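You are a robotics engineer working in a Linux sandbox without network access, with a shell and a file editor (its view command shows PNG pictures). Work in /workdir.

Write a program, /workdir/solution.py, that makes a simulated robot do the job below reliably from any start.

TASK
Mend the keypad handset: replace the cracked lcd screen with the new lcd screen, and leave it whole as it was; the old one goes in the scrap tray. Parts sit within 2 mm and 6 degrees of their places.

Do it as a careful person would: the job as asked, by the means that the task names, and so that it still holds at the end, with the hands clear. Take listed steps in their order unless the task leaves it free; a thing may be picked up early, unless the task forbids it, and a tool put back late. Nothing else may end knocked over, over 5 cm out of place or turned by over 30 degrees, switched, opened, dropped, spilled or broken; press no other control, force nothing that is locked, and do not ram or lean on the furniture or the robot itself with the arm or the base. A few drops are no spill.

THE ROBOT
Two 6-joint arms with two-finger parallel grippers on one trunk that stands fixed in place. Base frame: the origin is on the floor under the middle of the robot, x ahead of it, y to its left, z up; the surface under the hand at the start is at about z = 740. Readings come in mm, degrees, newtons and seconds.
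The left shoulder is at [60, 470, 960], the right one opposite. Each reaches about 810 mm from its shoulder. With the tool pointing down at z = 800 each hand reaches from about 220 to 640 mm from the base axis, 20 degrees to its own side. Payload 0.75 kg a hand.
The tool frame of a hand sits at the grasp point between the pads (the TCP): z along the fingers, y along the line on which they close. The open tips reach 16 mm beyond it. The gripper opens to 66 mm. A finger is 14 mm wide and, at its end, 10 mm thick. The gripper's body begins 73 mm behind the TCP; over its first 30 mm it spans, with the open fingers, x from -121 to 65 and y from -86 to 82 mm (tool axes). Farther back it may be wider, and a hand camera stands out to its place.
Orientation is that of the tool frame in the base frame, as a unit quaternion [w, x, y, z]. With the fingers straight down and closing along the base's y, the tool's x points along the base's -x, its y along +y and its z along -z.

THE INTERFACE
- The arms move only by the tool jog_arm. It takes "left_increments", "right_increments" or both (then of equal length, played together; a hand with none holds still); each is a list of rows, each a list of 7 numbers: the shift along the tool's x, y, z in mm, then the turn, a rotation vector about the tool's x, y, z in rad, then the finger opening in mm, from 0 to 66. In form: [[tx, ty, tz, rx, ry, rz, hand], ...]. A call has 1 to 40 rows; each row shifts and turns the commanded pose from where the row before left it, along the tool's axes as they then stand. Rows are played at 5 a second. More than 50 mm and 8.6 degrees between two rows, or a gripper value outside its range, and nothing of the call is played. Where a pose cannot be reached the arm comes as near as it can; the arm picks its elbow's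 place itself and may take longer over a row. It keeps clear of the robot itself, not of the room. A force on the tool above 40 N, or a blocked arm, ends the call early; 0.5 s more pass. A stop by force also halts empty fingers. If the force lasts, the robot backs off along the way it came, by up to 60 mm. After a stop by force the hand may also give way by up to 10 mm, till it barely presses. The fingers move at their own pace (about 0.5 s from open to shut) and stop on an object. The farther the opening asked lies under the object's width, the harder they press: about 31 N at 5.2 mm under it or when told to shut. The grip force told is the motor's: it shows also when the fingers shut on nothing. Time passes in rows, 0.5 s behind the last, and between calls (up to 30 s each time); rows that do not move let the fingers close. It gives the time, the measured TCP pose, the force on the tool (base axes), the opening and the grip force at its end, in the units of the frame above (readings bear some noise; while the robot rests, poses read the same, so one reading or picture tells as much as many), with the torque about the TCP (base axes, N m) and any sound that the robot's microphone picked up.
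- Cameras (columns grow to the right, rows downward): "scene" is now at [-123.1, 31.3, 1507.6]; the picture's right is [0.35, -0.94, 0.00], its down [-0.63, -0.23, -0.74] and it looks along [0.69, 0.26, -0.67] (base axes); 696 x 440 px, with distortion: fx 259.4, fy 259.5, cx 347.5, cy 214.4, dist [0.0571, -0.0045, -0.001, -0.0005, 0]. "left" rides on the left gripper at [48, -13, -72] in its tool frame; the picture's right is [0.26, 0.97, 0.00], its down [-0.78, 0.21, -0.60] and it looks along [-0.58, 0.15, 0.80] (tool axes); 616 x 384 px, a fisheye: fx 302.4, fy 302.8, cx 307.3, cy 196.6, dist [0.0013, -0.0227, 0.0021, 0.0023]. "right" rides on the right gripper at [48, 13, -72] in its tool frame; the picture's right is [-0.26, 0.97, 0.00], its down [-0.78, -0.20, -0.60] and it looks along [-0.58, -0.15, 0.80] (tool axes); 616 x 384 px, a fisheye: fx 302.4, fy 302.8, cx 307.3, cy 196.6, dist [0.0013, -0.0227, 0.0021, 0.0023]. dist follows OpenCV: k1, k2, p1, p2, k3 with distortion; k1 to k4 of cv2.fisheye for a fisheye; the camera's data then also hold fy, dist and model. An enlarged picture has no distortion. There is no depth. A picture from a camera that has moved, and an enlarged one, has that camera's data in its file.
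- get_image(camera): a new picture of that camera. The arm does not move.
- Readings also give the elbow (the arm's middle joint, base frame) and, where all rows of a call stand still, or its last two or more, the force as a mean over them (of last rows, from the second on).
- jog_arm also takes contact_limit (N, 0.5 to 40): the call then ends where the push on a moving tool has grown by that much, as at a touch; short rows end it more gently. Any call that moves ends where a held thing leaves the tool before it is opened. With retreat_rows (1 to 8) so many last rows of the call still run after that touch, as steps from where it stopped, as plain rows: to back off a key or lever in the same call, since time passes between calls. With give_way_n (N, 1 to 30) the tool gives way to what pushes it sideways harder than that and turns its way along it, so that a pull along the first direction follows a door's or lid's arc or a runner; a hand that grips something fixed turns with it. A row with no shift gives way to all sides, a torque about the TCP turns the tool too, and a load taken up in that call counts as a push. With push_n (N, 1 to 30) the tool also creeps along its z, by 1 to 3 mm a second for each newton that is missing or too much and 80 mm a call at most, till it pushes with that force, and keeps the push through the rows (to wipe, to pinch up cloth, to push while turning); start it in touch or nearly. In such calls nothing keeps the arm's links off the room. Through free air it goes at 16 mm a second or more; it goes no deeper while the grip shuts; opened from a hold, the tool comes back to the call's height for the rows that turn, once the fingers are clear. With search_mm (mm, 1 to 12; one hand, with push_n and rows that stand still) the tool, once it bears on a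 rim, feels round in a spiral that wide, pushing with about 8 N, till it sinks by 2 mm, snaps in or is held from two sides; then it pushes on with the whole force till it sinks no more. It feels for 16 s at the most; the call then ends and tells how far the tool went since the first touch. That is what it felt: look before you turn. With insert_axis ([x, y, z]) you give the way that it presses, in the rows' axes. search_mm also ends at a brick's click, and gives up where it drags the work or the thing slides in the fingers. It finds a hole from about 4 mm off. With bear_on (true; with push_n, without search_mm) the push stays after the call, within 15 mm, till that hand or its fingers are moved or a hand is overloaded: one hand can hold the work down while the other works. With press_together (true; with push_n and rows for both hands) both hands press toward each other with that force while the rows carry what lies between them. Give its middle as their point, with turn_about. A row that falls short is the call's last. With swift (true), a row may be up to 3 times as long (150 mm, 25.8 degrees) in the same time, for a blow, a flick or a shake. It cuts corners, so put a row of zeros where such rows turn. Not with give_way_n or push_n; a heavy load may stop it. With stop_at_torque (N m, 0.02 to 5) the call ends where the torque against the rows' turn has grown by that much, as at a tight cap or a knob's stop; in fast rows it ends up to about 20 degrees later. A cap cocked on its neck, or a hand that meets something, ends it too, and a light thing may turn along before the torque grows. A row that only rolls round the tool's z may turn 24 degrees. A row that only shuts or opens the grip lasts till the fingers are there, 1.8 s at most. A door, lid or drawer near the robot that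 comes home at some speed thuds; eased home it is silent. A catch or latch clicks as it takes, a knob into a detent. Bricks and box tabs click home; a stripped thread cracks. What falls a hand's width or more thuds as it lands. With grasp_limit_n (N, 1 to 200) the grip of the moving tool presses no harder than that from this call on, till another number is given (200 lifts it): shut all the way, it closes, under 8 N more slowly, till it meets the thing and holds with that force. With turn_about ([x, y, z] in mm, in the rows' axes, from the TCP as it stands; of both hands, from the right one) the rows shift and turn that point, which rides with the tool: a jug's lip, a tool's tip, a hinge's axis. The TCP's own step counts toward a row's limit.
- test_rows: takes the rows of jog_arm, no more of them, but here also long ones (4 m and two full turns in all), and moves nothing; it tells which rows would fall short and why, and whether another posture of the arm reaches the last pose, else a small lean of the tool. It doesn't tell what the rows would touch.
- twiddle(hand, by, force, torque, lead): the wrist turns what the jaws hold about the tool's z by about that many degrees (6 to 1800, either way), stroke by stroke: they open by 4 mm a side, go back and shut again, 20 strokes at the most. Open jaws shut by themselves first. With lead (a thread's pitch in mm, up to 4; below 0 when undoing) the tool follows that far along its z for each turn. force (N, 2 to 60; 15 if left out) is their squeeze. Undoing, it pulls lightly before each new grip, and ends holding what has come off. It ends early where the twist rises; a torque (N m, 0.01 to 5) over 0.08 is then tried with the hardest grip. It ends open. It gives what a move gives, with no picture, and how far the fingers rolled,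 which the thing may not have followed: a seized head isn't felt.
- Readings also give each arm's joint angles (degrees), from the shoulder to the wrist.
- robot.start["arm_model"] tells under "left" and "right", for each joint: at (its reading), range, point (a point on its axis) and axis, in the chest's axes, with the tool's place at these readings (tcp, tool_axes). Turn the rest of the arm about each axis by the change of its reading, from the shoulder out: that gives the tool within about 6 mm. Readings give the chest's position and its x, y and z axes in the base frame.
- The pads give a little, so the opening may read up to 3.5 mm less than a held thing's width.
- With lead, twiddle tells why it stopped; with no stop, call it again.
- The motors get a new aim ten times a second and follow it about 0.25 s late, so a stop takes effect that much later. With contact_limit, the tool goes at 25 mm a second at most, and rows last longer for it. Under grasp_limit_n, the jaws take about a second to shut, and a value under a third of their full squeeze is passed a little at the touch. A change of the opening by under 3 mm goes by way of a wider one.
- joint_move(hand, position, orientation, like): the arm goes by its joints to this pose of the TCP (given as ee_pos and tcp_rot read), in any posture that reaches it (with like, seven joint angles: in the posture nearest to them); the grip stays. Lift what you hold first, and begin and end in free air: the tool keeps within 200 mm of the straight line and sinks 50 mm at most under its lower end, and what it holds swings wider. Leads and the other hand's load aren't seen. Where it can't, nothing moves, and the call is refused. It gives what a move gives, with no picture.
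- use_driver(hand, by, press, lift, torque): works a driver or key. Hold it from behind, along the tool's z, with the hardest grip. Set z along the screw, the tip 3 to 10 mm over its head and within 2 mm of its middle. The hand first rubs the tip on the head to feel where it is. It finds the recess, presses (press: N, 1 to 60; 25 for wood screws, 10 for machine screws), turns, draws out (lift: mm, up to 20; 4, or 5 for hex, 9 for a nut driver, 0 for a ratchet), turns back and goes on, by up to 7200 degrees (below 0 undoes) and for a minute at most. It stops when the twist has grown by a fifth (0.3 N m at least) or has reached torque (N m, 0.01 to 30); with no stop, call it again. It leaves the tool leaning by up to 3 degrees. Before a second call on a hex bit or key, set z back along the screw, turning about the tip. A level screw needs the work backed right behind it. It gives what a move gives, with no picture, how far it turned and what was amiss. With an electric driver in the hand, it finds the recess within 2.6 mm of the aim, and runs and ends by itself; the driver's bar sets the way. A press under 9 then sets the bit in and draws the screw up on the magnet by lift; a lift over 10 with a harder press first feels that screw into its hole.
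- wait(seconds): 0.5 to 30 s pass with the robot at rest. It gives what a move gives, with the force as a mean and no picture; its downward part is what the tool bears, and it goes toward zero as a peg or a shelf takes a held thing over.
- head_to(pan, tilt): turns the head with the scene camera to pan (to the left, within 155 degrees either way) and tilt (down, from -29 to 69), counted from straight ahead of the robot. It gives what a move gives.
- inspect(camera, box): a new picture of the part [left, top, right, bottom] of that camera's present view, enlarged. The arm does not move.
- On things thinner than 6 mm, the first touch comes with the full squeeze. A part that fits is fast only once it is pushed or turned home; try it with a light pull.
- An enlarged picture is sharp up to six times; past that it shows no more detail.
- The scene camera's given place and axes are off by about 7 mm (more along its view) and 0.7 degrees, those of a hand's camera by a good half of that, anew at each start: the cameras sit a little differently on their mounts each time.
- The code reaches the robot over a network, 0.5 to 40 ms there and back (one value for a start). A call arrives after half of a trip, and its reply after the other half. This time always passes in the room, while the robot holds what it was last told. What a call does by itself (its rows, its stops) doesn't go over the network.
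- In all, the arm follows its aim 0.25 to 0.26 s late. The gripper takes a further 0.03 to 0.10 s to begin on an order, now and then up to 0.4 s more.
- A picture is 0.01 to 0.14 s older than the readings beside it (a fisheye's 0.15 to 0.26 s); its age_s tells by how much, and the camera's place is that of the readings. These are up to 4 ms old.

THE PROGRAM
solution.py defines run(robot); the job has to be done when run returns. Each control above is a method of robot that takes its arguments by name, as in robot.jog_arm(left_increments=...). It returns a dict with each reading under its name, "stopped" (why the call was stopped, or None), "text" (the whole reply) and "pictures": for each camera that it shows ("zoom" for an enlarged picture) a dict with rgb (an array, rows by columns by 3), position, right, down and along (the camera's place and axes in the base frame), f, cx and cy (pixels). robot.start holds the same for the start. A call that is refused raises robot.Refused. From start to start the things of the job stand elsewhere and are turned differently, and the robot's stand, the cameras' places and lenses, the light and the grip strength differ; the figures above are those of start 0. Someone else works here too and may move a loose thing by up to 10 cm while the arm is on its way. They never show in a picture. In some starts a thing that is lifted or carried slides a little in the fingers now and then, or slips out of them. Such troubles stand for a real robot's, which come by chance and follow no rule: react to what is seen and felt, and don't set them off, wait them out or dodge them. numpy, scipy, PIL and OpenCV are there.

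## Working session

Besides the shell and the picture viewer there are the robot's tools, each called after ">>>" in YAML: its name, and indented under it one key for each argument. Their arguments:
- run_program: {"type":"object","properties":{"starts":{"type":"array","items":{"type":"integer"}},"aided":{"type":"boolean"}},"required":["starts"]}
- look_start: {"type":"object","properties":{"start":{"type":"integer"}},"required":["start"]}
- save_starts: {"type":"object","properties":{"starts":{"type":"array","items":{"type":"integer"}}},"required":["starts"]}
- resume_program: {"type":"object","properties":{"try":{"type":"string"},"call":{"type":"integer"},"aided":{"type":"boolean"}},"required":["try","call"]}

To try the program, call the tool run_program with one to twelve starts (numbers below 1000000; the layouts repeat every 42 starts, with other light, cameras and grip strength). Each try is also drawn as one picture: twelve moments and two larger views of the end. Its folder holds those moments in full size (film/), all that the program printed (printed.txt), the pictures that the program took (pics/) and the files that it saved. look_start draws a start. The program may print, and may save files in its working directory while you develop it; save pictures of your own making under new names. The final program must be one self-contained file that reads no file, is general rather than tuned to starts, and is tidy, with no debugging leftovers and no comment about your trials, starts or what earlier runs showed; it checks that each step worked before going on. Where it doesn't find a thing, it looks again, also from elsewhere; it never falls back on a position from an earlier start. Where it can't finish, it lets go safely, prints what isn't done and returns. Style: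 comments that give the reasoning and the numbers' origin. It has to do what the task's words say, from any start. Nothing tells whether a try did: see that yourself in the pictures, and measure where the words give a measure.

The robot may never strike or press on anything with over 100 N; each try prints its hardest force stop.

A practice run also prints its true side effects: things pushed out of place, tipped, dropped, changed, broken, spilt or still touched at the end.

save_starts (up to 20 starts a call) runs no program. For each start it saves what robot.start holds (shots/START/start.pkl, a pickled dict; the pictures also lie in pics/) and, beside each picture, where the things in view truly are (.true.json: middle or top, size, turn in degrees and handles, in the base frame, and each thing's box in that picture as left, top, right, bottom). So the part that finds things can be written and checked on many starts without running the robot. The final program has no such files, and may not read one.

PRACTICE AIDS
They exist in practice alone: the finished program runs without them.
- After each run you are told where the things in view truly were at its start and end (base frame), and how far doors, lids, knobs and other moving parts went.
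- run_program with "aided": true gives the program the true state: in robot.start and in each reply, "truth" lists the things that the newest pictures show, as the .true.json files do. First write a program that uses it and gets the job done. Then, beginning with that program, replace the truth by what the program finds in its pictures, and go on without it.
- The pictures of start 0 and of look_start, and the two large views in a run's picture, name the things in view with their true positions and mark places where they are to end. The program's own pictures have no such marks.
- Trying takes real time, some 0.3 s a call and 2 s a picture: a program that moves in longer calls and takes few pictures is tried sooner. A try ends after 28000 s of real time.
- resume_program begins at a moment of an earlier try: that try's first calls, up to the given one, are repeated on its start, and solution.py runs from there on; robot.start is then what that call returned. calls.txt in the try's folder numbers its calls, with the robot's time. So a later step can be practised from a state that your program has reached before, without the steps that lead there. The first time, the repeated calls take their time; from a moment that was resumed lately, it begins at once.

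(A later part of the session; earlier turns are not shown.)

```bash
cd /workdir; sed -n 1,340p dev/job.py
```

```text
# ---------------------------------------------------------------- the job

class Job:
    def __init__(self, robot):
        self.robot = robot
        self.sounds = []
        self.left, self.right = Arm(robot, "left", self.sounds), Arm(robot, "right", self.sounds)
        self.arm = self.right
        self.scene = camera_pose(robot.start["pictures"]["scene"])
        self.scene_error = np.zeros(3)
        self.phone = Phone()
        self.board = Site("spare screen board", board_edges, (85, 65), 10,
                          [(0, 0, 85, 65, -5), (-45, 27, 16, 11, 3), (41, 27, 16, 11, 3), (2, -35, 44, 12, 3)])
        self.tray = Site("scrap tray", tray_edges, (40, 55), 4,
                         [(0, 0, 40, 55, 0), (38, 0, 2, 55, 18), (-38, 0, 2, 55, 18), (0, 53, 40, 2, 18),
                          (0, -53, 40, 2, 18)])
        self.front = Part("front", front_edges, (57.9, 25.2), (-2, 5.8),
                          [(-48.6, -8.3, 18.45, 4), (4.65, 45.05, 16.5, 4)], pose(), pose(2, -37, 4.9), -3.5, 3.5)
        self.bezel = Part("bezel", bezel_edges, (25.3, 20.3), (0, 5.1),
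                          [(-21.5, 21.5, 16.5, 1)], pose(23.9), pose(40, 28, -5), 1.6, 3.8, bezel_walls)
        self.old = Part("cracked screen", lcd_edges, (23, 18), (0, 4), [], pose(23.85), None, 0.6, 1.6)
        self.new = Part("new screen", lcd_edges, (23, 18), (0, 4), [], pose(23.85), pose(-44, 28, 3), 0.6, 1.6)
        self.sites = (self.phone, self.board, self.tray)
        self.parts = (self.front, self.bezel, self.old, self.new)
        self.stack = [self.new, self.bezel, self.front]
        self.plan = [(self.park, self.front), (self.park, self.bezel), (self.scrap, self.old),
                     (self.seat, self.new), (self.seat, self.bezel), (self.seat, self.front)]

    # ---- what lies where

    @property
    def table(self):
        return self.phone.pose[2, 3] - self.phone.level

    def others(self, part):
        return [other for other in self.parts if other is not part and other is not self.arm.load]

    def ground(self, points, part, margin=0.0):
        """How high things reach under each point, or within margin mm of it, leaving that part out."""
        heights = np.full(len(points), self.table)
        for thing in (*self.sites, *self.others(part)):
            local = apply(inv(thing.pose), points)
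            for x, y, half_x, half_y, top in thing.blocks:
                over = np.all(np.abs(local[:, :2] - [x, y]) < np.add([half_x, half_y], margin), axis=1)
                heights[over] = np.maximum(heights, points[:, 2] - local[:, 2] + top)[over]
        return heights

    def sunk(self, part, T):
        """How far the part at T would be sunk into what is under it; below zero, it would hover."""
        points = part.underside(T, 3.0)
        return (self.ground(points, part) - points[:, 2]).max()

    def latches(self):
        """How many parts are latched, by the snaps and pops heard since the phone lay open."""
        count = 0
        for sound in self.sounds:
            count = count + 1 if sound == "snap" else max(count - 1, 0)
        return count

    def fast(self, part):
        """The screen has no latch, the bezel has the first and the front the second."""
        return self.latches() >= self.stack.index(part)

    # ---- getting about

    def stand_aside(self, arm):
        if arm.tips[2, 3] < TABLE + 150:
            arm.move(raised(arm.tips, 60), step=15)
        aside = hand_pose(FINGER_SKEW, 300, 330 if arm is self.left else -330, TABLE + 240)
        arm.move(aside, step=40, free=False)
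        arm.place(arm.joints_for(aside))

    def travel(self, target, grip=None):
        arm = self.arm
        way = gap(arm.tips, target)
        if norm(way[:2]) > 20 or norm(way[3:]) > 20:
            lowest = 0.0
            if arm.load:
                lowest = min(0, *(arm.load.underside(T @ arm.load.held)[:, 2].min() - T[2, 3]
                                  for T in (arm.tips, target)))
            height = max(target[2, 3], self.phone.pose[2, 3] + 22 - lowest)
            if arm.tips[2, 3] < height - 4:
                arm.move(raised(arm.tips, height - arm.tips[2, 3]), step=12)
            if height > target[2, 3] + 4:
                arm.move(raised(target, height - target[2, 3]), grip=grip)
        arm.move(target, grip=grip)

    def use(self, arm):
        """Hands the work over to that arm; the other one makes room."""
        if arm is not self.arm:
            self.stand_aside(self.arm)
            self.arm = arm
        if not arm.calibrated:
            self.meet(self.phone if arm is self.right or arm.least_lean(self.phone.pose) < 30 else self.tray)

    # ---- looking with the scene camera

    def scene_view(self, spot, half_width):
        way = spot - self.scene[:3, 3]
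        self.robot.head_to(pan=float(np.degrees(np.arctan2(way[1], way[0]))),
                           tilt=float(min(np.degrees(np.arctan2(-way[2], norm(way[:2]))), 68)))
        lens = self.robot.start["pictures"]["scene"]
        half = np.array([1, 0.72]) * lens["f"] * half_width / norm(way)
        middle = np.array([lens["cx"], lens["cy"]])
        picture = self.robot.inspect(camera="scene", box=[int(v) for v in (*(middle - half), *(middle + half))])
        picture = picture["pictures"]["zoom"]
        self.scene = moved(camera_pose(picture), self.scene_error)
        return prepare(picture)

    def spot(self, site, picture, x, y, radius):
        height = TABLE + site.level if site.pose is None else site.pose[2, 3]
        fit = site.find(picture, inv(self.scene) @ pose(x, y, height), radius, 90, 0.5, 0.3)
        note("spot", site, fit, picture, self.scene)
        if fit.share < 0.45 or fit.hits < 16:
            return False
        site.pose = levelled(self.scene @ fit.T)
        return True

    def survey(self, *sites):
        self.stand_aside(self.arm)
        for y, half_width in [(-50, 560), (-250, 400), (150, 400), (-50, 700)]:
            picture = self.scene_view(np.array([450, y, TABLE]), half_width)
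            sites = [site for site in sites if not self.spot(site, picture, 450, y, 380)]
            if not sites:
                return
        raise Trouble(f"the {sites[0].name} was not found")

    def look_again(self, site):
        other = self.board if site is self.phone else self.phone
        if self.arm is self.right:
            over = pose(*other.pose[:2, 3], self.phone.pose[2, 3] + 35)
            self.travel(over @ hand_pose(self.arm.least_lean(over)))
            if self.spot(site, self.scene_view(site.pose[:3, 3], 300), *site.pose[:2, 3], 150):
                return
        self.survey(site)

    # ---- looking with a hand's camera

    def view(self, points, solids=()):
        """A picture of the points, masked where the fingers or parts hide them."""
        arm, part = self.arm, self.arm.load
        if part:
            points = np.vstack([points, part.corners(arm.tips @ part.held, 4)])
        picture = arm.photo(points)
        hidden = finger_solids(arm.opening, inv(arm.camera))
        if part:
            self.see_held(prepare(picture))
            hidden.append(part.solid(inv(arm.camera) @ part.held, 1.2))
        return prepare(picture, hidden + [other.solid(inv(arm.eye) @ other.pose, 3) for other in solids])

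    def view_from_above(self, spot, radius, solids=()):
        """A picture from where the fingers hide little of what lies round the spot."""
        above = spot @ pose(-25, 0, 90)
        self.travel(above @ hand_pose(self.arm.least_lean(above)), 66)
        return self.view(apply(spot, list(product((-radius, radius), (-radius, radius), [0]))), solids)

    def see_held(self, picture):
        arm, part = self.arm, self.arm.load
        guess = inv(arm.camera) @ part.held
        fit = part.fit(picture, guess, [1.5, 0.5, 1.5, 3, 3, 2], 0.7)
        if fit.share < 0.88:
            fits = [part.fit(picture, guess @ pose(z=z), [1.5, 0.5, 1.5, 3, 3, 2], 1.5) for z in (0, -2, -4)]
            if max(other.share for other in [fit] + fits) < 0.75:
                fits += [part.find(picture, guess @ pose(z=-1.5, roll=roll, pitch=pitch), 12, 8, 3, 4, 2)
                         for roll, pitch in [(0, 0), (5, 0), (-5, 0), (0, 8), (0, -8), (0, 16), (0, -16)]]
            fit = max([fit] + fits, key=lambda f: f.merit() - 2 * min(norm((inv(guess) @ f.T)[:2, 3]), 3))
        note("held", part, fit, picture, arm.camera, was=part.held)
        if fit.share < 0.45:
            raise Trouble(f"the {part.name} does not show between the fingers")
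        part.held = arm.camera @ fit.T

    def see_site(self, site, picture, radius, height, tilt):
        """The site's pose in the camera's axes, or None."""
        best = Fit(None, 0, 0, None)
        for z in (0, -2 * height, 2 * height):
            fit = site.find(picture, inv(self.arm.eye) @ raised(levelled(site.pose), z), radius, 15, height, tilt)
            best = max(fit, best, key=Fit.merit)
            if best.signs or best.share > 0.8:
                break
        note("site", site, best, picture, self.arm.eye)
        if best.signs or best.hits >= 12 and best.share > 0.55 and best.spread[:2].max() < 3.0:
            return best.T
        return None

    def accept(self, site, T):
        if site is self.phone:
            self.arm.level_by(T)
        site.pose = self.arm.eye @ T

    def meet(self, site):
        """A hand's first look, from high above, which shows how the hand is tilted and shifted."""
        arm = self.arm
        for attempt in range(3):
            if not arm.calibrated:
                arm.calibrate()
            picture = self.view_from_above(levelled(site.pose) @ pose(-15 * attempt, 0, 20 * attempt), 110)
            T = self.see_site(site, picture, 80, 6, 3)
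            if arm.calibrated and T is not None:
                arm.level_by(T)
                if arm is self.left:
                    arm.shift = arm.shift + gap(arm.eye @ T, site.pose)[:3].clip(-20, 20)
                site.pose = arm.eye @ T
                note("met", arm.side, to_vector(arm.twist)[3:], arm.shift)
                return
            self.survey(site)
        arm.calibrated = False
        raise Trouble(f"the {arm.side} hand's camera does not find its fingers and the {site.name}")

    def visit(self, site, hand, grip=None, height=3.0, tilt=0.6):
        """Brings the tips to hand, a pose in the site's frame, and sees the site from there."""
        arm = self.arm
        for _ in range(6):
            self.travel(levelled(site.pose) @ hand, grip)
            in_front = [self.front] if site is self.board and self.front.site is site else []
            picture = self.view(site.corners(site.pose, 15), in_front)
            T = self.see_site(site, picture, 35, height, tilt)
            if T is None:
                self.look_again(site)
                continue
            self.accept(site, T)
            if arm.off(site.pose @ hand) < 15:
                return picture
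        raise Trouble(f"the hand's camera does not find the {site.name}")

    def glance(self):
        """A new picture of the phone after a short move, and its pose from that."""
        phone, arm = self.phone, self.arm
        picture = self.view(phone.corners(phone.pose))
        fit = phone.fit(picture, inv(arm.eye) @ phone.pose, [1, 1, 1, 0.3, 0.3, 0.3])
        note("glance", phone, fit, picture, arm.eye)
        T = fit.T if fit.signs else self.see_site(phone, picture, 20, 3.0, 0.6)
        if T is None:
            raise Trouble("the phone is no longer where it was")
        self.accept(phone, T)
        return picture

    def see_lying(self, part, radius, picture=None):
        """Looks for the part within radius mm of where it should lie; tells whether it is there."""
        eye = self.arm.eye
        picture = picture or self.view(part.corners(part.pose, radius))
        best = Fit(None, 0, 0, None)
        trials = [(z, 0, 0) for z in (0, -5, 5, -10, 10)] + [(0, 0, 12), (0, 0, -12), (0, 12, 0), (0, -12, 0)]
        for z, roll, pitch in trials:
            guess = inv(eye) @ raised(part.pose, z) @ pose(roll=roll, pitch=pitch)
            best = max(part.find(picture, guess, radius, radius, 3, 4, 3), best, key=Fit.merit)
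            if best.share > 0.75 and best.hits > 40:
                break
        note("lying", part, best, picture, eye, site=self.phone)
        if best.share < 0.6 or best.hits < 30:
            part.site, part.place, part.lost = None, part.pose, True
        else:
            part.lies_at(eye @ best.T, part.site if norm(gap(part.pose, eye @ best.T)[:3]) < 20 else None)
        return not part.lost

    def seek(self, part, picture, eye, spot, radius, height):
        """Looks for a lost part within radius mm of the spot, at any turn, on the table or on a thing."""
        fits = []
        for level in (2, 16, 32):
            guess = inv(eye) @ pose(*spot[:2, 3], self.table + level - part.heights[0])
            for T in search(picture, guess, part.model(guess), radius, 180, 1.5, 3):
                for roll, pitch in [(0, 0), (14, 0), (-14, 0), (0, 14), (0, -14)]:
                    fit = part.find(picture, T @ pose(roll=roll, pitch=pitch), 4, 8, height, 6, 1)
                    if fit.share > 0.6 and fit.hits > 30 and abs(self.sunk(part, eye @ fit.T)) < 9:
                        fits.append(fit)
        if not fits:
            note("seek", part, fit, picture, eye, site=self.phone)
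            return False
        best = max(fits, key=lambda f: f.merit() * f.share)
        note("found", part, best, picture, eye, site=self.phone)
        T = eye @ best.T
        if part is self.bezel and T[:3, 0] @ part.pose[:3, 0] < 0:
            T = T @ pose(yaw=180)
        part.lies_at(T)
        return True

    def hunt(self, part):
        """Looks for a lost part with the hand's camera, and then farther afield with the scene camera."""
        others = [other for other in self.others(part) if other.site is not self.phone]
        spot = pose(*part.pose[:2, 3], self.table + 20)
        if self.arm.least_lean(raised(spot, 90)) < 35:
            picture = self.view_from_above(spot, 90, others)
            if self.seek(part, picture, self.arm.eye, spot, 80, 5):
                return
        self.stand_aside(self.arm)
        for centre in (spot, self.phone.pose, self.board.pose, self.tray.pose):
            picture = self.scene_view(centre[:3, 3], 220)
            picture = prepare(picture, [other.solid(inv(self.scene) @ other.pose, 5) for other in others])
            if self.seek(part, picture, self.scene, centre, 150, 1):
                return
        raise Trouble(f"the {part.name} was not found")

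    # ---- choosing a grasp

    def crowding(self, part, grasp):
        """A cost for the things that the open hand would meet or come near."""
        T = raised(part.pose, np.clip(self.sunk(part, part.pose), -4, 4))
        points = apply(T @ grasp.hand, hand_points(grasp.width + 7))
        return sum(cost for margin, cost in [(0, 90), (2.5, 20), (5, 8)]
                   if (self.ground(points, part, margin) - points[:, 2]).max() > 2.0)

    def choose(self, part, goal):
        """The handiest grasp of the part as it lies; goal tells whether a grasp serves to put it down."""
        favourite = self.left if part is self.old else self.right
        turns, offsets = [0], [0]
        if not part.site:
            turns, offsets = [0, 180] + [90, -90] * (part is not self.front), [0, 10, -10]
        options = []
        for arm, turn, offset, lean in product((self.left, self.right), turns, offsets, range(-24, 47, 2)):
            grasp = Grasp(arm, part, lean, turn, offset)
            cost = abs(lean - FINGER_SKEW) + abs(offset) + 17 * (arm is not favourite)
            cost += 40 * part.misses.count(grasp.kind) - 8 * bool(part.grasp and part.grasp.kind == grasp.kind)
            options.append((cost, grasp))
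        least, best = np.inf, None
        for cost, grasp in sorted(options, key=lambda option: option[0]):
            if cost < least and grasp.arm.reaches(part.pose @ grasp.hand):
                cost += 0 if part.site else self.crowding(part, grasp)
                grasp.direct = cost < least and goal(part, grasp)
                if cost + 60 * (not grasp.direct) < least:
                    least, best = cost + 60 * (not grasp.direct), grasp
        if best is None:
            raise Trouble(f"the {part.name} lies out of reach")
        note("chose", best.arm.side, best.kind[1:], to_vector(best.hand @ hand_pose(0))[4].round(), best.direct, round(least))
        part.grasp = best

    def reaches_rest(self, part, grasp):
        return grasp.straight and grasp.arm.reaches(self.board.pose @ part.rest @ grasp.hand)

    def reaches_seat(self, part, grasp):
        return grasp.straight and grasp.arm.reaches(self.phone.pose @ part.seat @ grasp.hand)

    def reaches_tray(self, part, grasp):
        return self.over_tray(part, grasp.arm, inv(grasp.hand)) is not None

    # ---- taking and letting go

    def over(self, part):
        """The tips' pose above their place at the part, clear of all things."""
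        hand = part.pose @ part.grasp.hand
```

```bash
cd /workdir; sed -n 341,680p dev/job.py; cat dev/hook.py; cat dev/mk.sh dev/s.sh dev/n.sh
```

```text
        return raised(hand, max(30, self.phone.pose[2, 3] + 22 - hand[2, 3]))

    def locate(self, part, goal):
        """Chooses a grasp, brings the open hand over the part and sees it from there."""
        seen = False
        for _ in range(8):
            if part.lost:
                self.hunt(part)
            self.choose(part, goal)
            if part.grasp.arm is not self.arm or not self.arm.calibrated:
                self.use(part.grasp.arm)
                self.choose(part, lambda part, grasp: grasp.arm is self.arm and goal(part, grasp))
                seen = False
                if part.grasp.arm is not self.arm:
                    continue
            way = gap(self.arm.tips, self.over(part))
            if seen and norm(way[:3]) < 15 and norm(way[3:]) < 12:
                return
            if part.site is self.phone:
                self.visit(self.phone, inv(self.phone.pose) @ self.over(part), part.grasp.width + 7)
                seen = True
            else:
                self.travel(self.over(part), part.grasp.width + 7)
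                seen = self.see_lying(part, 30)
        raise Trouble(f"the hand's camera does not find the {part.name}")

    def sight(self, part):
        """Sees the part anew from close by; returns how far the tips are from their place at it."""
        if part.site is self.phone:
            self.glance()
        elif not self.see_lying(part, 6):
            raise Trouble(f"the {part.name} is no longer where it was")
        turn = part.grasp.hand[:3, 1]
        off = (inv(part.pose) @ self.arm.tips - part.grasp.hand)[:3, 3]
        return np.array([off @ np.cross(turn, [0, 0, 1]), off @ turn, off[2]])

    def come_down(self, part):
        """Brings the open fingers down on both sides of the part."""
        arm, hand = self.arm, part.grasp.hand
        clear = part.heights[1] - part.depth + 2.5
        arm.move(raised(part.pose @ hand, clear + 15), step=8, rest=False)
        arm.land(raised(part.pose @ hand, clear + 2))
        self.sight(part)
        arm.land_within(raised(part.pose @ hand, clear), 1.2, 1.0, 4)
        sag, blocked = arm.sag.copy(), 0
        for attempt in range(12):
            arm.land(part.pose @ hand)
            off = self.sight(part)
            note("beside", off)
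            if np.all(np.abs(off) < np.array([1.2, 0.35, 0.5]) * (1 + attempt / 8)):
                return
            if off[2] > 2.5:
                arm.sag, blocked = sag.copy(), blocked + 1
            if blocked == 2:
                break
        raise Trouble(f"the fingers do not get down beside the {part.name}")

    def grip(self, part):
        arm = self.arm
        part.misses.append(part.grasp.kind)
        self.come_down(part)
        before = arm.tips
        arm.close()
        note("gripped", gap(before, arm.tips), arm.opening)
        part.held = inv(arm.tips) @ part.pose
        part.lies_at(part.pose)
        if not arm.holds(part.grasp.width):
            raise Trouble(f"the fingers did not get hold of the {part.name}")
        arm.load, part.misses = part, []
        self.phone.closed = False

    def lift(self):
        arm, target = self.arm, self.arm.tips
        arm.move(raised(target, 10), step=1.5, free=False, rest=False)
        arm.move(raised(target, 22), step=6)

    def fetch(self, part, goal, there):
        """Takes the part so that it can be brought to its goal, unless it turns out to be there."""
        for _ in range(4):
            if not self.arm.load:
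                self.locate(part, goal)
                if there(part):
                    return False
                self.grip(part)
                self.lift()
            if part.grasp.direct:
                return True
            self.set_aside(part)
        raise Trouble(f"no grasp was found that gets the {part.name} to its place")

    def let_go(self):
        arm, part = self.arm, self.arm.load
        part.lies_at(arm.tips @ part.held)
        arm.load = None
        arm.set_grip(part.grasp.width + 6)
        arm.move(raised(arm.tips, 10), step=2.5)
        arm.move(raised(arm.tips, 20), step=8)

    def hanging(self, part, hand, held, spot):
        """The hand shifted so that the held part hangs over the spot, its lowest corner at the spot's height."""
        points = part.underside(hand @ held)
        return moved(hand, spot - [*points[:, :2].mean(axis=0), points[:, 2].min()])

    def hand_for(self, part, T):
        """The tips' pose that has the held part at T, or, if it has tipped in the fingers, hanging just over T."""
        if part.tipped() < 10:
            return T @ inv(part.held)
        return self.hanging(part, T @ part.grasp.hand, part.held, apply(T, [0, 0, part.heights[0]]))

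    def set_down(self, target):
        arm = self.arm
        arm.move(raised(target, 26), step=8, rest=False)
        arm.land_within(raised(target, 14), 1.5, 1.0, 3)
        arm.land(target, free=False)
        note("set down", gap(target, arm.tips))
        self.let_go()

    def set_aside(self, part):
        """Lays the held part on a free spot of the table, as near its goal and as straight as the arm can."""
        phone = levelled(self.phone.pose)
        spots = apply(phone, list(product(range(-80, 121, 20), range(-340, 341, 20), [0])))
        spots = spots[self.ground(spots, part, norm(part.half) + 14) < self.table + 1]
        goal = (self.tray if part is self.old else self.phone).pose[:3, 3]
        spots = sorted(spots, key=lambda spot: norm(spot - goal) + 0.5 * spot[0])
        for yaw, spot in product(sorted(range(-165, 181, 15), key=abs), spots):
            T = pose(*spot[:2], self.table + 1 - part.heights[0], yaw=yaw_of(phone) + yaw)
            if self.arm.reaches(self.hand_for(part, T)):
                note("set aside", to_vector(inv(phone) @ T))
                self.travel(raised(self.hand_for(part, T), 30))
                self.view(part.corners(T))
                self.set_down(self.hand_for(part, T))
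                return
        raise Trouble(f"there is no room to lay the {part.name} down")

    # ---- the steps

    def out_of_the_way(self, part):
        points = part.underside(part.pose)
        apart = norm(points - self.new.pose[:3, 3], axis=1).min() > 50
        return apart and points[:, 2].max() < self.phone.pose[2, 3] - 12

    def park(self, part):
        if not self.fetch(part, self.reaches_rest, self.out_of_the_way):
            return
        self.visit(self.board, pose(*part.rest[:2, 3], 42) @ inv(part.held), height=0.5)
        self.set_down(self.hand_for(part, levelled(self.board.pose) @ raised(part.rest, 0.5)))
        if not self.see_lying(part, 12):
            raise Trouble(f"the {part.name} does not show where it was put down")
        off = to_vector(inv(self.board.pose @ part.rest) @ part.pose)
        note("parked", off)
        if norm(off[:2]) < 7 and norm(off[3:]) < 7:
            part.lies_at(part.pose, self.board)

    def in_tray(self, part):
        corners = part.corners(inv(self.tray.pose) @ part.pose)
        note("in tray", to_vector(inv(self.tray.pose) @ part.pose))
        return np.all(np.abs(corners[:, :2]) < np.add(self.tray.half, 3)) and corners[:, 2].min() < 10

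    def over_tray(self, part, arm, held):
        """The hand's pose, in the tray's frame, from which the held part has least far to fall."""
        tray = levelled(self.tray.pose)
        outward = arm.outward(tray)
        for (drop, back), lean in product([(3, 0), (3, 8), (10, 8), (17, 8), (25, 8)], range(10, 50, 2)):
            hand = self.hanging(part, outward @ hand_pose(lean), held, apply(outward, [-back, 0, drop]))
            if apply(hand, [61, 0, -88])[2] > self.phone.pose[2, 3] + 18 and arm.reaches(hand):
                return inv(tray) @ hand
        return None

    def scrap(self, part):
        tray = self.tray
        self.sounds.clear()
        if not self.fetch(part, self.reaches_tray, self.in_tray):
            return
        for look in (True, False):
            hand = self.over_tray(part, self.arm, part.held)
            if hand is None:
                part.grasp.direct = False
                raise Trouble("the scrap tray is out of reach")
            if look:
                self.visit(tray, raised(hand, 58 - hand[2, 3]), height=4, tilt=1.5)
        self.set_down(levelled(tray.pose) @ hand)
        part.lies_at(pose(*part.pose[:2, 3], tray.pose[2, 3], yaw=yaw_of(part.pose)))
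        picture = self.visit(tray, raised(hand, 58 - hand[2, 3]), height=4, tilt=1.5)
        if not self.see_lying(part, 30, picture) or not self.in_tray(part):
            raise Trouble(f"the {part.name} does not show in the tray")

    def seat_pose(self, part):
        return self.phone.pose @ part.seat @ inv(part.held)

    def lower(self, part):
        """Brings the held part down till it has just entered its seat, or bears lightly on the seat's rim."""
        arm = self.arm
        arm.land_within(raised(self.seat_pose(part), part.rim + 2.5), 0.9, 1.0, 3)
        self.glance()
        if part.well_held():
            error = arm.land(raised(self.seat_pose(part), part.rim - 1.2), free=False)
            note("down", error, arm.force)

    def press_home(self, part):
        """Works the held part into its seat; tells whether it has got as far as this grasp can take it."""
        arm = self.arm
        for pushes in range(6):
            self.glance()
            if part is self.front and not self.fast(self.bezel):
                self.undo(part, "the bezel has come loose under the front")
            at = to_vector(inv(self.phone.pose @ part.seat) @ arm.tips @ part.held)
            note("at", at, part.tip_height().round(1))
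            off = norm(at[:2])
            if at[2] < 1.0 and off < 1.3 and self.fast(part):
                return True
            tips_bear = part.depth > 0 and at[2] + part.tip_height() < 1.3
            if tips_bear and off < 0.7 and (self.fast(part) or pushes > 2):
                return True
            if off > 2.5 or norm(at[3:5]) > 1.8 or pushes == 5 or not part.well_held():
                return False
            shift = gap(arm.tips, self.seat_pose(part))[:2]
            if at[2] > 1.3 and off < 0.8:
                arm.stir(shift, 1.5)
                note("stirred", arm.force)
            else:
                arm.nudge(shift, 1.0 + 0.6 * pushes)
                note("nudged", arm.force)

    def in_seat(self, part):
        """Whether the part shows in its seat, which it counts as lying in from then on."""
        if norm(gap(part.pose, self.phone.pose @ part.seat)[:3]) > 8 or not self.see_lying(part, 6, self.glance()):
            return False
        off = to_vector(inv(self.phone.pose @ part.seat) @ part.pose)
        seated = norm(off[:2]) < 1.5 and off[2] < 0.9 and norm(off[3:5]) < 1.5 and abs(off[5]) < 3
        part.lies_at(*((self.phone.pose @ part.seat, self.phone) if seated else (part.pose, None)))
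        return seated

    def undo(self, part, why):
        """Plans to lay the part down again and to see to the one under it first."""
        under = self.stack[:self.stack.index(part)][-1:]
        self.plan[:0] = [(self.park, part)] + [(self.seat, other) for other in under]
        raise Trouble(why)

    def seat(self, part):
        phone = self.phone
        carried = self.fetch(part, self.reaches_seat, self.in_seat)
        if carried:
            self.visit(phone, raised(part.seat, 24) @ inv(part.held))
            if part.well_held():
                self.arm.land(raised(self.seat_pose(part), part.rim + 6))
        elif self.fast(part):
            return
        else:
            self.grip(part)
        for attempt in range(8):
            if not part.well_held():
                self.set_down(self.hand_for(part, raised(phone.pose @ part.seat, part.rim)))
                raise Trouble(f"the {part.name} has slid in the fingers")
            if carried or attempt:
                self.lower(part)
            if self.press_home(part):
                break
        else:
            self.undo(part, f"the {part.name} does not go into its seat")
        self.let_go()
        phone.closed = part is self.front
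        if not self.in_seat(part) or not self.fast(part):
            raise Trouble(f"the {part.name} is not fast in its seat")

    def begin(self):
        right, phone, board = self.right, self.phone, self.board
        self.stand_aside(self.left)
        self.survey(*self.sites)
        for part in (self.front, self.bezel, self.old):
            part.lies_at(phone.pose @ part.seat, phone)
        self.new.lies_at(board.pose @ self.new.rest, board)
        spotted = phone.pose
        self.use(right)
        lean = right.least_lean(phone.pose @ self.new.seat)
        picture = self.visit(phone, hand_pose(lean, 0, 0, 32), 60)
        phone.learn_signs(picture, inv(right.eye) @ phone.pose)
        self.scene_error = (phone.pose[:3, 3] - spotted[:3, 3]).clip(-20, 20)
        for site in (board, self.tray):
            site.pose = moved(site.pose, self.scene_error)
        note("lean", lean, to_vector(right.twist), self.scene_error)
        self.locate(self.new, self.reaches_seat)
        if self.new.site:
            board.pose, self.new.place = levelled(self.new.pose) @ inv(self.new.rest), self.new.rest

    def recover(self):
        arm, part = self.arm, self.arm.load
        if part and not arm.holds(part.grasp.width):
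            part.lies_at(arm.tips @ part.held)
            part.lost, arm.load = True, None
        if not arm.load:
            arm.send([raised(arm.command, 3)] * 2, min(arm.opening + 8, 66))
        arm.send([raised(arm.command, height) for height in (8, 20, 30, 30)])
        arm.place(arm.q)

    def mend(self):
        self.begin()
        troubles, shaken = 0, False
        while self.plan:
            step, part = self.plan[0]
            note("=====", step.__name__, part.name)
            try:
                if shaken:
                    self.recover()
                step(part)
                self.plan.pop(0)
                shaken = False
            except Trouble as trouble:
                note("TROUBLE", trouble)
                troubles, shaken = troubles + 1, True
                if troubles > 15:
                    raise

    def withdraw(self):
        """Lays down what is still held and takes the hand away."""
        if self.arm.load:
            self.recover()
        if self.arm.load:
            self.set_aside(self.arm.load)
        self.stand_aside(self.arm)


def run(robot):
    job = Job(robot)
    for stage in (job.mend, job.withdraw):
        try:
            stage()
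        except (Trouble, robot.Refused) as trouble:
            print(f"Stopped, because {trouble}.")
    for step, part in job.plan:
        print(f"Not done: {step.__name__} the {part.name}.")


# ---------------- dev only
import pickle, traceback
from PIL import Image
np.set_printoptions(linewidth=200,formatter={'float':lambda x:'%.2f'%x})
class Log:
    def __init__(s,robot):
        s.robot=robot; s.start=robot.start; s.Refused=robot.Refused; s.log=[]
    def __getattr__(s,n):
        f=getattr(s.robot,n)
        def g(**kw):
            r=f(**kw)
            d={k:v for k,v in r.items() if k not in('pictures',)}
            s.log.append((n,kw,d))
            for l in r['text'].split('\n'):
                if l.startswith('heard') or 'stopped' in l or 'out of reach' in l: note('   >>',l)
            return r
        return g
_N={'n':0,'pic':None,'lines':[],'robot':None}
def note(*w,site=None,was=None):
    c=len(_N['robot'].log)
    if len(w)==5 and isinstance(w[2],Fit):
        what,th,fit,pic,eye=w
        if pic['rgb'] is not _N['pic']:
            _N['pic']=pic['rgb']; _N['n']+=1; _N['fits']=[]
            Image.fromarray(pic['rgb']).save('k%03d.jpg'%_N['n'],quality=97)
        _N['fits'].append((what,th.name,fit.T,th.model(fit.T)))
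        pickle.dump(dict(pic={**{k:v for k,v in pic.items() if k not in('rgb','colours')},'clear':cv2.imencode('.png',np.uint8(pic['clear']))[1]},fits=_N['fits'],eye=eye,call=c),open('k%03d.pkl'%_N['n'],'wb'))
        T=eye@fit.T if site is None else inv(site.pose)@eye@fit.T
        if was is not None: T=inv(was)@eye@fit.T
        line='%d k%d %s %s %d/%d+%d %s'%(c,_N['n'],what,th.name,fit.hits,fit.shown,getattr(fit,'signs',0),to_vector(T))
    else: line='%d   '%c+' '.join(str(x) for x in w)
    _N['lines'].append(line)
_rd=Arm.read; _N['st']=[]
def _read(s,r):
    _rd(s,r)
    if hasattr(s,'command'): _N['st'].append((len(_N['robot'].log),s.side,s.q.copy(),s.chain.inverse(s.command,s.q),s.chain.forward(s.q),np.r_[r[s.side+'_force'],r[s.side+'_moment']],s.sag.copy()))
Arm.read=_read
_run=run
def run(robot):
    robot=Log(robot); _N['robot']=robot
    try: _run(robot)
    except Exception:
        _N['lines'].append(traceback.format_exc()); print(traceback.format_exc()[-150:])
    finally:
        L=_N['lines']; print('calls',len(robot.log),'downs',sum(' down [' in l and 'set' not in l for l in L),'stirs',sum('stirred' in l for l in L),'lands',sum(' land ' in l for l in L),[l[:90] for l in L if 'TROUBLE' in l])
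        pickle.dump(_N['st'],open('st.pkl','wb'))
        open('notes.txt','w').write('\n'.join(_N['lines'])+'\n')
        pickle.dump(({k:v for k,v in robot.start.items() if k!='pictures'},robot.log),open('log.pkl','wb'))
#!/bin/bash
cd /workdir; cat dev/core.py dev/things.py dev/job.py "$@" > solution.py; python3 -c "import solution"
#!/bin/bash
# s.sh run : short story of a run
/workdir/dev/n.sh $1 "spot|glance| land |held |site |chose|calibrated|lying|in tray|over tray|set down|parked|lean|meet" | sed -E 's/\[([^ ]+ [^ ]+ [^ ]+) [^]]*\]/[\1]/; s/\] \[.*/]/' | awk '/beside/{n++;last=$3" "$4" "$5;next} {if(n){printf " %dx%s",n,last;n=0} if($2=="=====") printf "\n%s %s %s:",$1,$3,$4; else {$1=""; sub(/>> heard: /,""); sub(/stirred.*/,"S"); sub(/nudged.*/,"N"); printf "%s",$0}} END{print ""}' | cut -c1-${2:-900}
#!/bin/bash
# n.sh run [pattern to drop]
cat /workdir/runs/$1*/notes.txt | grep -E "^[0-9]|Error|Trouble:" | grep -Ev "${2:-glance|held|visit|spot}" | cut -c1-120 | sed 's/  */ /g; s/\([[ -]\)0\./\1./g'
```

```bash
cd /workdir; ls runs | tail -20; for s in 0 1 2 15; do echo "--- $s"; dev/s.sh 034_start$s 1500 | tail -n +5; done 2>&1 | cut -c1-1500 | head -80
```

```text
031_start10
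031_start11
031_start12
031_start9
032_start0
032_start9
033_start0
033_start16
033_start3
033_start5
033_start7
033_start9
034_start0
034_start1
034_start13
034_start14
034_start15
034_start2
034_start6
034_start8
--- 0
94 seat new: 1x[-.12 -.02 .49] gripped [.59 .59 .30] 35.1 down [.63 .66 1.38] at [1.07 .76 1.55] .8 N at [.26 -.54 1.66] .8 S at [-.35 .27 .57] .8
128 seat bezel: 2x[-.42 .25 .00] gripped [.66 -.61 -.10] 39.9 down [.63 -.23 2.04] at [1.02 -.17 3.97] 2.0 N at [-.27 .44 3.63] 1.1 S at [.97 1.05 3.59] .9 down [.37 -.03 -.31] at [-8.72 .15 4.61] 3.0 TROUBLE the bezel has slid in the fingers
168 seat bezel: 5x[.14 -.12 .30] gripped [1.01 .58 .90] 39.6 at [-.32 -.24 -1.01] 9.8 TROUBLE the bezel has slid in the fingers
204 seat bezel: 1x[.10 -.01 -.28] gripped [.30 .33 -.20] 39.6 down [-.28 .11 -.04] at [-.20 -.10 2.92] 1.2 S at [-.34 1.32 1.33] 1.0 snap N at [-.96 -.02 -.16] 1.1
235 seat front: 1x[.06 -.19 -.38] gripped [1.09 -.85 .31] 49.2 down [-.26 .17 .01] at [-.33 .44 2.22] -3.6 S at [-.42 .07 1.49] -3.8 S at [-.39 .18 1.32] -3.9 snap S at [.03 .24 .17] -3.4
--- 1
92 seat new: 4x[.07 .06 -.41] gripped [.29 -.14 .20] 34.8 down [.22 .73 1.35] at [-.04 .92 1.62] -.4 N at [.73 -.05 1.55] -.4 S at [.48 .33 1.39] -.4
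126 seat bezel: 3x[.14 -.32 .58] gripped [1.00 -1.63 -.09] 39.9 down [-.40 .60 .12] at [-.09 .50 2.65] .5 S at [-.50 .17 1.27] .4 N at [.13 .21 .67] .5 N at [-.08 .04 .65] .5 TROUBLE the bezel is not fast in its seat
168 seat bezel: 1x[.40 -.16 .06] gripped [.43 .44 .01] 39.7 down [-.40 -.10 .27] at [-.70 -.53 2.99] 1.7 N at [.34 .60 3.05] 1.6 S at [-.60 -.30 1.10] 1.6 snap N at [-.26 .04 -.14] 1.6 TROUBLE the bezel is not fast in its seat
202 seat bezel:
208 seat front: 6x[.56 .20 -.12] gripped [-.63 -.88 .21] 49.3 down [.13 1.61 2.77] at [.07 1.25 4.93] -3.8 N at [-.78 -.87 2.62] -3.8 N at [.14 .43 2.14] -3.8 S at [-.08 .38 1.61] -3.9 pop S TROUBLE the bezel has come loose under the front
250 park front:
263 seat bezel: 1x[-.21 .07 .15] gripped [.16 .00 .01] 39.9 down [-.33 -.34 -.55] at [-.35 -.35 2.17] 1.8 snap S at [-.06 .08 -.33] 2.0
292 seat front: 1x[.46 .19 -.16] gripped [.37 .53 -.18] 49.3 down [-.29 -.17 .59] at [-.42 -.28 2.85] -3.8 S at [-.00 .56 1.47] -3.6 S at [.01 .51 1.25] -3.6 N at [-.11 .30 1.03] -3.6 pop N TROUBLE the bezel has come loose under the front
327 park front: pop
339 seat bezel: 4x[-.06 -.34 .54] gripped [.35 .34 .00] 39.8 down [.42 -.30 -.80] at [-.42 .49 2.01] 2.2 S at [.41 .49 1.11] 2.1 snap N at [-.16 -.03 -.11] 2.2
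375 seat front: 3x[.50 .24 -.06] gripped [.62 -1.08 .20] 49.4 down [.81 2.13 2.95] at [.16 2.06 5.13] -3.5 N at [.09 -.65 4.17] -3.6 S at [-.14 .44 2.49] -3.6 S at [.10 .55 1.60] -3.6 pop S TROUBLE the bezel has come loose under the front
407 park front:
420 seat bezel: 4x[-.27 -.18 .03] gripped [1.53 -.13 .51] 39.7 down [-.11 .53 1.13] at [-.44 .50 3.36] 1.8 S at [.15 1.31 3.30] 1.7 N at [-1.21 -1.40 3.04] 1.7 N at [-.06 .12 3.25] 1.6 S at [-.02 .74 2.84] 1.5 down [-.22 1.16 .82] at [-.21 .80 3.62] 1.4 N at [.55 -.99 3.66] 1.6 N at [.62 1.84 3.46] 1.5 N at [.08 .43 3.13] 1.3 S at [-.04 1.22 2.97] 1.3 N at [-.86 -.45 2.66] 1.2 down [-.22 .64 1.10] at [-.44 .57 3.71] 1.1 S at [.63 1.81 3.50] 1.3 N at [-1.04 -1.44 3.61] 1.2 N at [.18 -.17 3.10] 1.1 S at [.71 .82 2.87] .8 down [.08 .56 1.15] at [-.40 1.04 3.44] .9 N at [.15 -.15 3.40] 1.0 S at [1.82 1.54 3.08] .9 N at [.02 -.62 2.89] .8 S at [.79 .72 3.01] .7 N at [.01 -.40 2.67] .6 down [-.20 .61 1.03] at [-.47 .81 3.57] .6 N at [1.22 -.98 3.53] .8 N at [.29 .16 3.16] .6 S at [.59 .99 3.15] .6 TROUBLE the bezel has slid in the fingers
531 seat bezel: 2x[-.19 -.11 -.26] gripped [1.13 .96 .30] 39.6 down [-.01 -.16 .27] at [-.45 -.02 2.81] 1.4 S at [-.13 .41 1.19] 1.4 N at [-.12 -.15 1.03] 1.4 N at [.11 .52 .72] 1.4 snap N at [-.34 .00 -.73] 2.4 pop TROUBLE the bezel is not fast in its seat
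574 seat bezel: 3x[-.13 -.32 .20] gripped [-.49 -.62 .50] 39.2 down [-.32 .25 -.46] at [-.02 .29 1.98] 1.8 S at [.14 .53 1.30] 1.7 snap N at [-.11 -.07 -.17] 1.8
611 seat front: 2x[.24 -.05 -.26] gripped [.37 -1.64 -.19] 49.1 down [-.10 -.42 .10] at [-.09 -.03 1.97] -4.1 S at [-.07 .46 1.22] -4.3 N at [-.38 .19 1.19] -4.3 snap N at [.04 .33 .97] -4.4 met right [-2.53 2.46 .18]]
16 park front: 1x[.38 .27 -.05] gripped [.40 -.26 -.09] 49.3 pop
39 park bezel: 3x[.48 .15 -.10] gripped [-.53 -.05 -.29] 39.9 pop
68 scrap cracked: 2x[.50 .30 .44] gripped [.38 .01 -.01] 34.8
94 seat new: 1x[-.43 -.08 .18] gripped [.27 .16 .00] 34.9 down [.01 .50 .68] at [.22 .10 .94] .7
119 seat bezel: 1x[-.13 -.04 -.39] gripped [-.16 -.40 .10] 39.9
135 seat bezel: k34 found bezel 66/67+22 [24.04 10.86 2.19] 2x[-.83 .33 .35] gripped [.13 -.27 .20] 39.7 down [.46 .37 .46] at [.46 .29 3.11] 2.2 S at [.47 1.02 1.40] 2.1 N at [-.46 -.26 .84] 2.1 snap N at [-.14 .09 -.17] 2.2
173 seat front: 4x[-.68 -.14 .20] gripped [.01 -.57 .20] 49.4 down [.38 .18 .37] at [.67 -.15 2.59] 1.4 down [.13 .15 -.24] at [.18 .07 2.36] 1.4 snap S at [.17 .12 .68] 1.3 met right [-.87 -.97 .26]]
16 park front: 3x[.28 .33 .35] pop gripped [-.06 -.46 -.00] 49.8
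43 park bezel: 3x[-.54 -.05 .36] pop gripped [.69 -.15 1.20] 39.9
70 scrap cracked: met left [-2.70 -1.39 .73]] 1x[-.80 -.25 .11] gripped [-.26 .26 1.79] 34.7
103 seat new: 2x[-1.04 .07 .12] gripped [1.57 -1.48 .10] 35.0 down [-.40 .11 .46] at [-.43 .09 .99] .5
132 seat bezel: 7x[-.30 .11 .44] gripped [-.23 -.55 .10] 39.9 down [-.04 .38 -.65] at [-.05 .43 1.97] 1.4 snap S at [-.04 .03 -.32] 1.4
172 seat front: 5x[-.52 .27 -.12] gripped [.04 -.64 -.19] 49.6 down [-.32 -.30 .41] at [-.02 -.31 2.38] -3.5 S at [.98 .10 .57] -3.2 snap N at [.20 .01 -.01] -3.5 met right [-3.52 -1.44 .27]]
16 park front: 1x[.37 -.29 .28] pop gripped [-.60 .68 .13] 49.4
37 park bezel: 3x[-.23 .01 .15] gripped [.13 .14 .82] 39.9 pop
64 scrap cracked: 2x[-.10 -.20 .35] gripped [.70 .89 .19] 34.9
90 seat new: 2x[-.02 -.04 .34] gripped [.28 .19 -.42] 34.7 down [.16 .33 .52] at [-.07 .42 .64] .3
118 seat bezel: 2x[-.05 .09 -.03] gripped [-.27 -1.47 .23] 39.8 down [.33 -.24 1.28] at [.22 -.08 3.81] 1.4 S at [1.37 1.26 3.69] 1.4 N at [-.93 -1.51 3.65] 1.3 N at [.67 -.16 3.59] 1.3 S at [1.19 .71 3.66] 1.4 N at [-.39 -1.23 3.53] 1.3 down [.18 -.14 1.28] at [.16 -.14 3.70] 1.4 S at [.54 1.19 3.37] 1.1 N at [.23 -.22 3.16] 1.2 S at [.57 1.16 3.30] 1.1 N at [.05 .15 3.06] 1.1 S at [1.47 .51 3.30] 1.0 down [-.85 .52 1.07] at [-.72 .38 3.49] 1.0 N at [.96 .56 3.60] 1.0 N at [-.06 .10 3.27] 1.1 S at [1.04 .36 3.23] .9 N at [.00 -.76 2.86] .9 S at [1.00 .20 2.82] .7 down [.16 .38 .87] at [.13 .18 3.51] .7 S at [.98 1.27 3.45] .7 N at [-.41 -.60 3.37] .6 S at [.70 .72 3.28] .6 N at [-.22 -.55 3.23] .6 S at [.62 1.04 3.27] .6 down [.51 .21 1.27] at [.68 .07 3.54] .6 S at [1.01 .64 3.46] .6 N at [-1.43 -1.57 3.24] .5 N at [.81 .79 3.21] .5 N at [-1.63 -.22 3.02] .8 down [.78 .51 1.17] at [1.07 .76 4.31] .5 N at [-2.00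 .03 3.09] 1.2 down [.99 1.07 1.80] at [1.01 .98 3.42] .9 down [.56 .05 -.23] at [.38 .53 2.17] .6 S at [.83 .58 1.38] .6 snap N at [-.07 .01 .45] .5 pop TROUBLE the bezel is not fast in its seat
249 seat bezel: 4x[.89 .14 .15] snap gripped [.43 .23 -.21] 39.5 at [-.09 .08 -.05] 1.7
274 seat front: 4x[.30 -.03 -.46] gripped [.05 -.99 .08] 49.2 down [.46 -.11 .21] at [.58 -.09 2.14] -3.9 snap S at [.22 .42 1.03] -4.1 N at [.04 .07 .05] -4.0
--- 2
89 seat new: 3x[.05 .10 -.14] gripped [.56 -.81 .29] 34.7 down [-.14 -.04 .33] at [-.33 -.08 .70] .3
117 seat bezel: 1x[-.44 .21 .10] gripped [-.70 -1.44 .42] 39.9 down [.21 .28 -.01] at [-.13 .11 1.89] .9 S at [.17 .40 .20] .9 N at [.19 -.30 .34] .9 N at [.38 .38 .40] .9 TROUBLE the bezel is not fast in its seat
150 seat bezel: 2x[-.52 .12 .14] pop gripped [.47 .35 -.10] 39.6 at [.28 .29 -.11] 1.8 N at [.20 -.22 -.28] 1.8 N at [.12 .14 -.24] 1.8 N at [-.07 -.28 -.33] 1.9 N at [.22 .22 -.32] 1.8 N at [.12 .14 -.30] 1.8 down [.59 .30 .22] at [.20 .33 2.39] 1.8 S at [.32 .36 .89] 1.8 snap N at [.10 -.02 .31] 1.9
198 seat front: 1x[-.14 -.16 -.34] gripped [-.06 .14 .11] 49.3 down [-.09 -.24 .19] at [.04 -.42 2.43] -4.4 S at [.06 -.25 1.23] -4.5 snap N at [.03 -.00 .05] -4.5
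--- 15
90 seat new: 2x[-.02 -.04 .34] gripped [.28 .19 -.42] 34.7 down [.16 .33 .52] at [-.07 .42 .64] .3
118 seat bezel: 2x[-.05 .09 -.03] gripped [-.27 -1.47 .23] 39.8 down [.33 -.24 1.28] at [.22 -.08 3.81] 1.4 S at [1.37 1.26 3.69] 1.4 N at [-.93 -1.51 3.65] 1.3 N at [.67 -.16 3.59] 1.3 S at [1.19 .71 3.66] 1.4 N at [-.39 -1.23 3.53] 1.3 down [.18 -.14 1.28] at [.16 -.14 3.70] 1.4 S at [.54 1.19 3.37] 1.1 N at [.23 -.22 3.16] 1.2 S at [.57 1.16 3.30] 1.1 N at [.05 .15 3.06] 1.1 S at [1.47 .51 3.30] 1.0 down [-.85 .52 1.07] at [-.72 .38 3.49] 1.0 N at [.96 .56 3.60] 1.0 N at [-.06 .10 3.27] 1.1 S at [1.04 .36 3.23] .9 N at [.00 -.76 2.86] .9 S at [1.00 .20 2.82] .7 down [.16 .38 .87] at [.13 .18 3.51] .7 S at [.98 1.27 3.45] .7 N at [-.41 -.60 3.37] .6 S at [.70 .72 3.28] .6 N at [-.22 -.55 3.23] .6 S at [.62 1.04 3.27] .6 down [.51 .21 1.27] at [.68 .07 3.54] .6 S at [1.01 .64 3.46] .6 N at [-1.43 -1.57 3.24] .5 N at [.81 .79 3.21] .5 N at [-1.63 -.22 3.02] .8 down [.78 .51 1.17] at [1.07 .76 4.31] .5 N at [-2.00 .03 3.09] 1.2 down [.99 1.07 1.80] at [1.01 .98 3.42] .9 down [.56 .05 -.23] at [.38 .53 2.17] .6 S at [.83 .58 1.38] .6 snap N at [-.07 .01 .45] .5 pop TROUBLE the bezel is not fast in its seat
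249 seat bezel: 4x[.89 .14 .15] snap gripped [.43 .23 -.21] 39.5 at [-.09 .08 -.05] 1.7
274 seat front: 4x[.30 -.03 -.46] gripped [.05 -.99 .08] 49.2 down [.46 -.11 .21] at [.58 -.09 2.14] -3.9 snap S at [.22 .42 1.03] -4.1 N at [.04 .07 .05] -4.0
```

```bash
cd /workdir; cat dev/tr.py; python3 dev/tr.py 034:1 160 330 bezel front 2>&1 | head -80; ls runs/034_start1 | head -20
```

```text
import pickle,glob,sys
run=sys.argv[1]; D=glob.glob('/workdir/runs/%s'%(run.replace(':','_start') if ':' in run else run+'_*'))[0]
s,log=pickle.load(open(D+'/log.pkl','rb'))
a,b=int(sys.argv[2]),int(sys.argv[3]); last={}
for i,(n,kw,d) in enumerate(log,1):
    if not a<=i<=b: continue
    out=[]
    for it in d.get('truth') or []:
        if any(w in it['name'] for w in sys.argv[4:]):
            k='%s y%d t%d %s'%([int(v) for v in it['centre']],it['yaw'],it['tilt'],[int(v) for v in it['foot_top_z']])
            if last.get(it['name'])!=k: out.append(it['name'][:12]+' '+k)
            last[it['name']]=k
    if out or d.get('heard'): print(i,d.get('heard') or '',' | '.join(out))
160  screen bezel [489, -50, 773] y-89 t1 [770, 776] | phone front [463, -250, 757] y-99 t0 [753, 761]
163  screen bezel [489, -50, 773] y-89 t2 [770, 777]
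165  screen bezel [489, -50, 774] y-91 t0 [771, 777]
181  screen bezel [489, -50, 774] y-91 t1 [771, 777]
182  screen bezel [490, -49, 774] y-91 t0 [771, 777]
183  screen bezel [489, -50, 782] y-91 t1 [779, 785]
184  screen bezel [490, -50, 794] y-91 t1 [792, 797]
185  screen bezel [489, -49, 796] y-90 t1 [794, 799]
187  screen bezel [490, -51, 784] y-90 t0 [781, 787]
188  screen bezel [490, -51, 779] y-90 t0 [776, 781]
189  screen bezel [489, -51, 779] y-90 t0 [776, 781]
191  screen bezel [489, -51, 776] y-90 t0 [773, 778]
193  screen bezel [490, -49, 776] y-90 t0 [773, 778]
194  screen bezel [490, -49, 775] y-90 t0 [773, 778]
195  screen bezel [489, -50, 774] y-90 t0 [771, 776]
197 snap screen bezel [489, -50, 773] y-90 t0 [770, 775]
228  phone front [463, -250, 757] y-99 t1 [753, 762]
229  phone front [463, -251, 757] y-99 t1 [752, 762]
230  phone front [462, -251, 768] y-99 t1 [763, 773]
231  phone front [463, -251, 781] y-100 t0 [777, 786]
232  phone front [463, -251, 798] y-99 t0 [793, 802]
233  phone front [463, -49, 793] y-90 t0 [789, 797]
235  phone front [466, -53, 780] y-90 t1 [775, 785]
236  phone front [465, -50, 778] y-90 t0 [774, 783]
238  phone front [465, -49, 777] y-90 t0 [773, 781]
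240  phone front [466, -49, 777] y-90 t0 [772, 782]
242  phone front [464, -51, 775] y-90 t1 [770, 779]
244  phone front [465, -51, 775] y-90 t1 [770, 779]
245  phone front [465, -50, 774] y-90 t1 [770, 779]
247  phone front [465, -50, 774] y-89 t1 [769, 779]
249 pop screen bezel [489, -50, 772] y-90 t0 [770, 775]
251  screen bezel [488, -51, 775] y-90 t4 [770, 780] | phone front [459, -53, 784] y-89 t2 [778, 791]
252  screen bezel [489, -50, 774] y-90 t0 [771, 776] | phone front [460, -53, 785] y-89 t2 [779, 791]
253  phone front [461, -51, 797] y-89 t2 [792, 803]
254  phone front [464, -249, 802] y-99 t0 [798, 806]
255  phone front [460, -251, 794] y-99 t1 [789, 799]
257  phone front [464, -251, 783] y-99 t0 [779, 788]
258  phone front [463, -251, 772] y-99 t0 [767, 777]
259  phone front [464, -250, 758] y-99 t0 [754, 763]
260  phone front [464, -250, 757] y-99 t0 [753, 761]
274  screen bezel [488, -51, 774] y-90 t0 [771, 776]
275  screen bezel [489, -50, 774] y-90 t0 [771, 776]
276  screen bezel [488, -51, 783] y-90 t0 [780, 785]
277  screen bezel [490, -50, 795] y-90 t0 [792, 797]
278  screen bezel [488, -51, 795] y-90 t0 [792, 797]
280  screen bezel [489, -52, 785] y-90 t0 [782, 787]
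281  screen bezel [487, -50, 779] y-89 t0 [776, 781]
282  screen bezel [489, -51, 779] y-90 t0 [777, 782]
283  screen bezel [488, -50, 779] y-90 t0 [777, 782]
285  screen bezel [488, -51, 775] y-90 t0 [772, 777]
287 snap screen bezel [488, -51, 773] y-89 t0 [770, 775]
301  phone front [465, -249, 757] y-99 t0 [753, 761]
302  phone front [464, -249, 757] y-99 t0 [753, 761]
303  phone front [464, -250, 766] y-100 t0 [762, 771]
304  phone front [466, -249, 778] y-99 t0 [774, 783]
305  phone front [467, -249, 797] y-100 t0 [793, 802]
306  phone front [461, -50, 793] y-90 t0 [789, 798]
308  phone front [465, -52, 781] y-90 t1 [776, 786]
309  phone front [464, -50, 777] y-90 t1 [771, 783]
310  phone front [465, -51, 778] y-90 t1 [773, 783]
312  phone front [464, -51, 775] y-90 t1 [770, 780]
314  phone front [465, -50, 774] y-89 t1 [769, 778]
316  phone front [465, -50, 773] y-89 t1 [768, 779]
318  phone front [465, -50, 773] y-89 t2 [768, 779]
321  phone front [464, -50, 773] y-89 t2 [768, 779]
325 pop screen bezel [489, -50, 773] y-89 t0 [770, 775] | phone front [465, -50, 773] y-89 t2 [768, 779]
328 pop screen bezel [486, -53, 774] y-91 t1 [771, 777] | phone front [458, -56, 783] y-89 t4 [777, 789]
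329  screen bezel [487, -52, 774] y-90 t0 [771, 777] | phone front [459, -55, 783] y-89 t4 [777, 789]
330  phone front [459, -53, 800] y-89 t3 [794, 806]
calls.txt
film
film.png
k001.jpg
k001.pkl
k002.jpg
k002.pkl
k003.jpg
k003.pkl
k004.jpg
k004.pkl
k005.jpg
k005.pkl
k006.jpg
k006.pkl
k007.jpg
k007.pkl
k008.jpg
k008.pkl
k009.jpg
```

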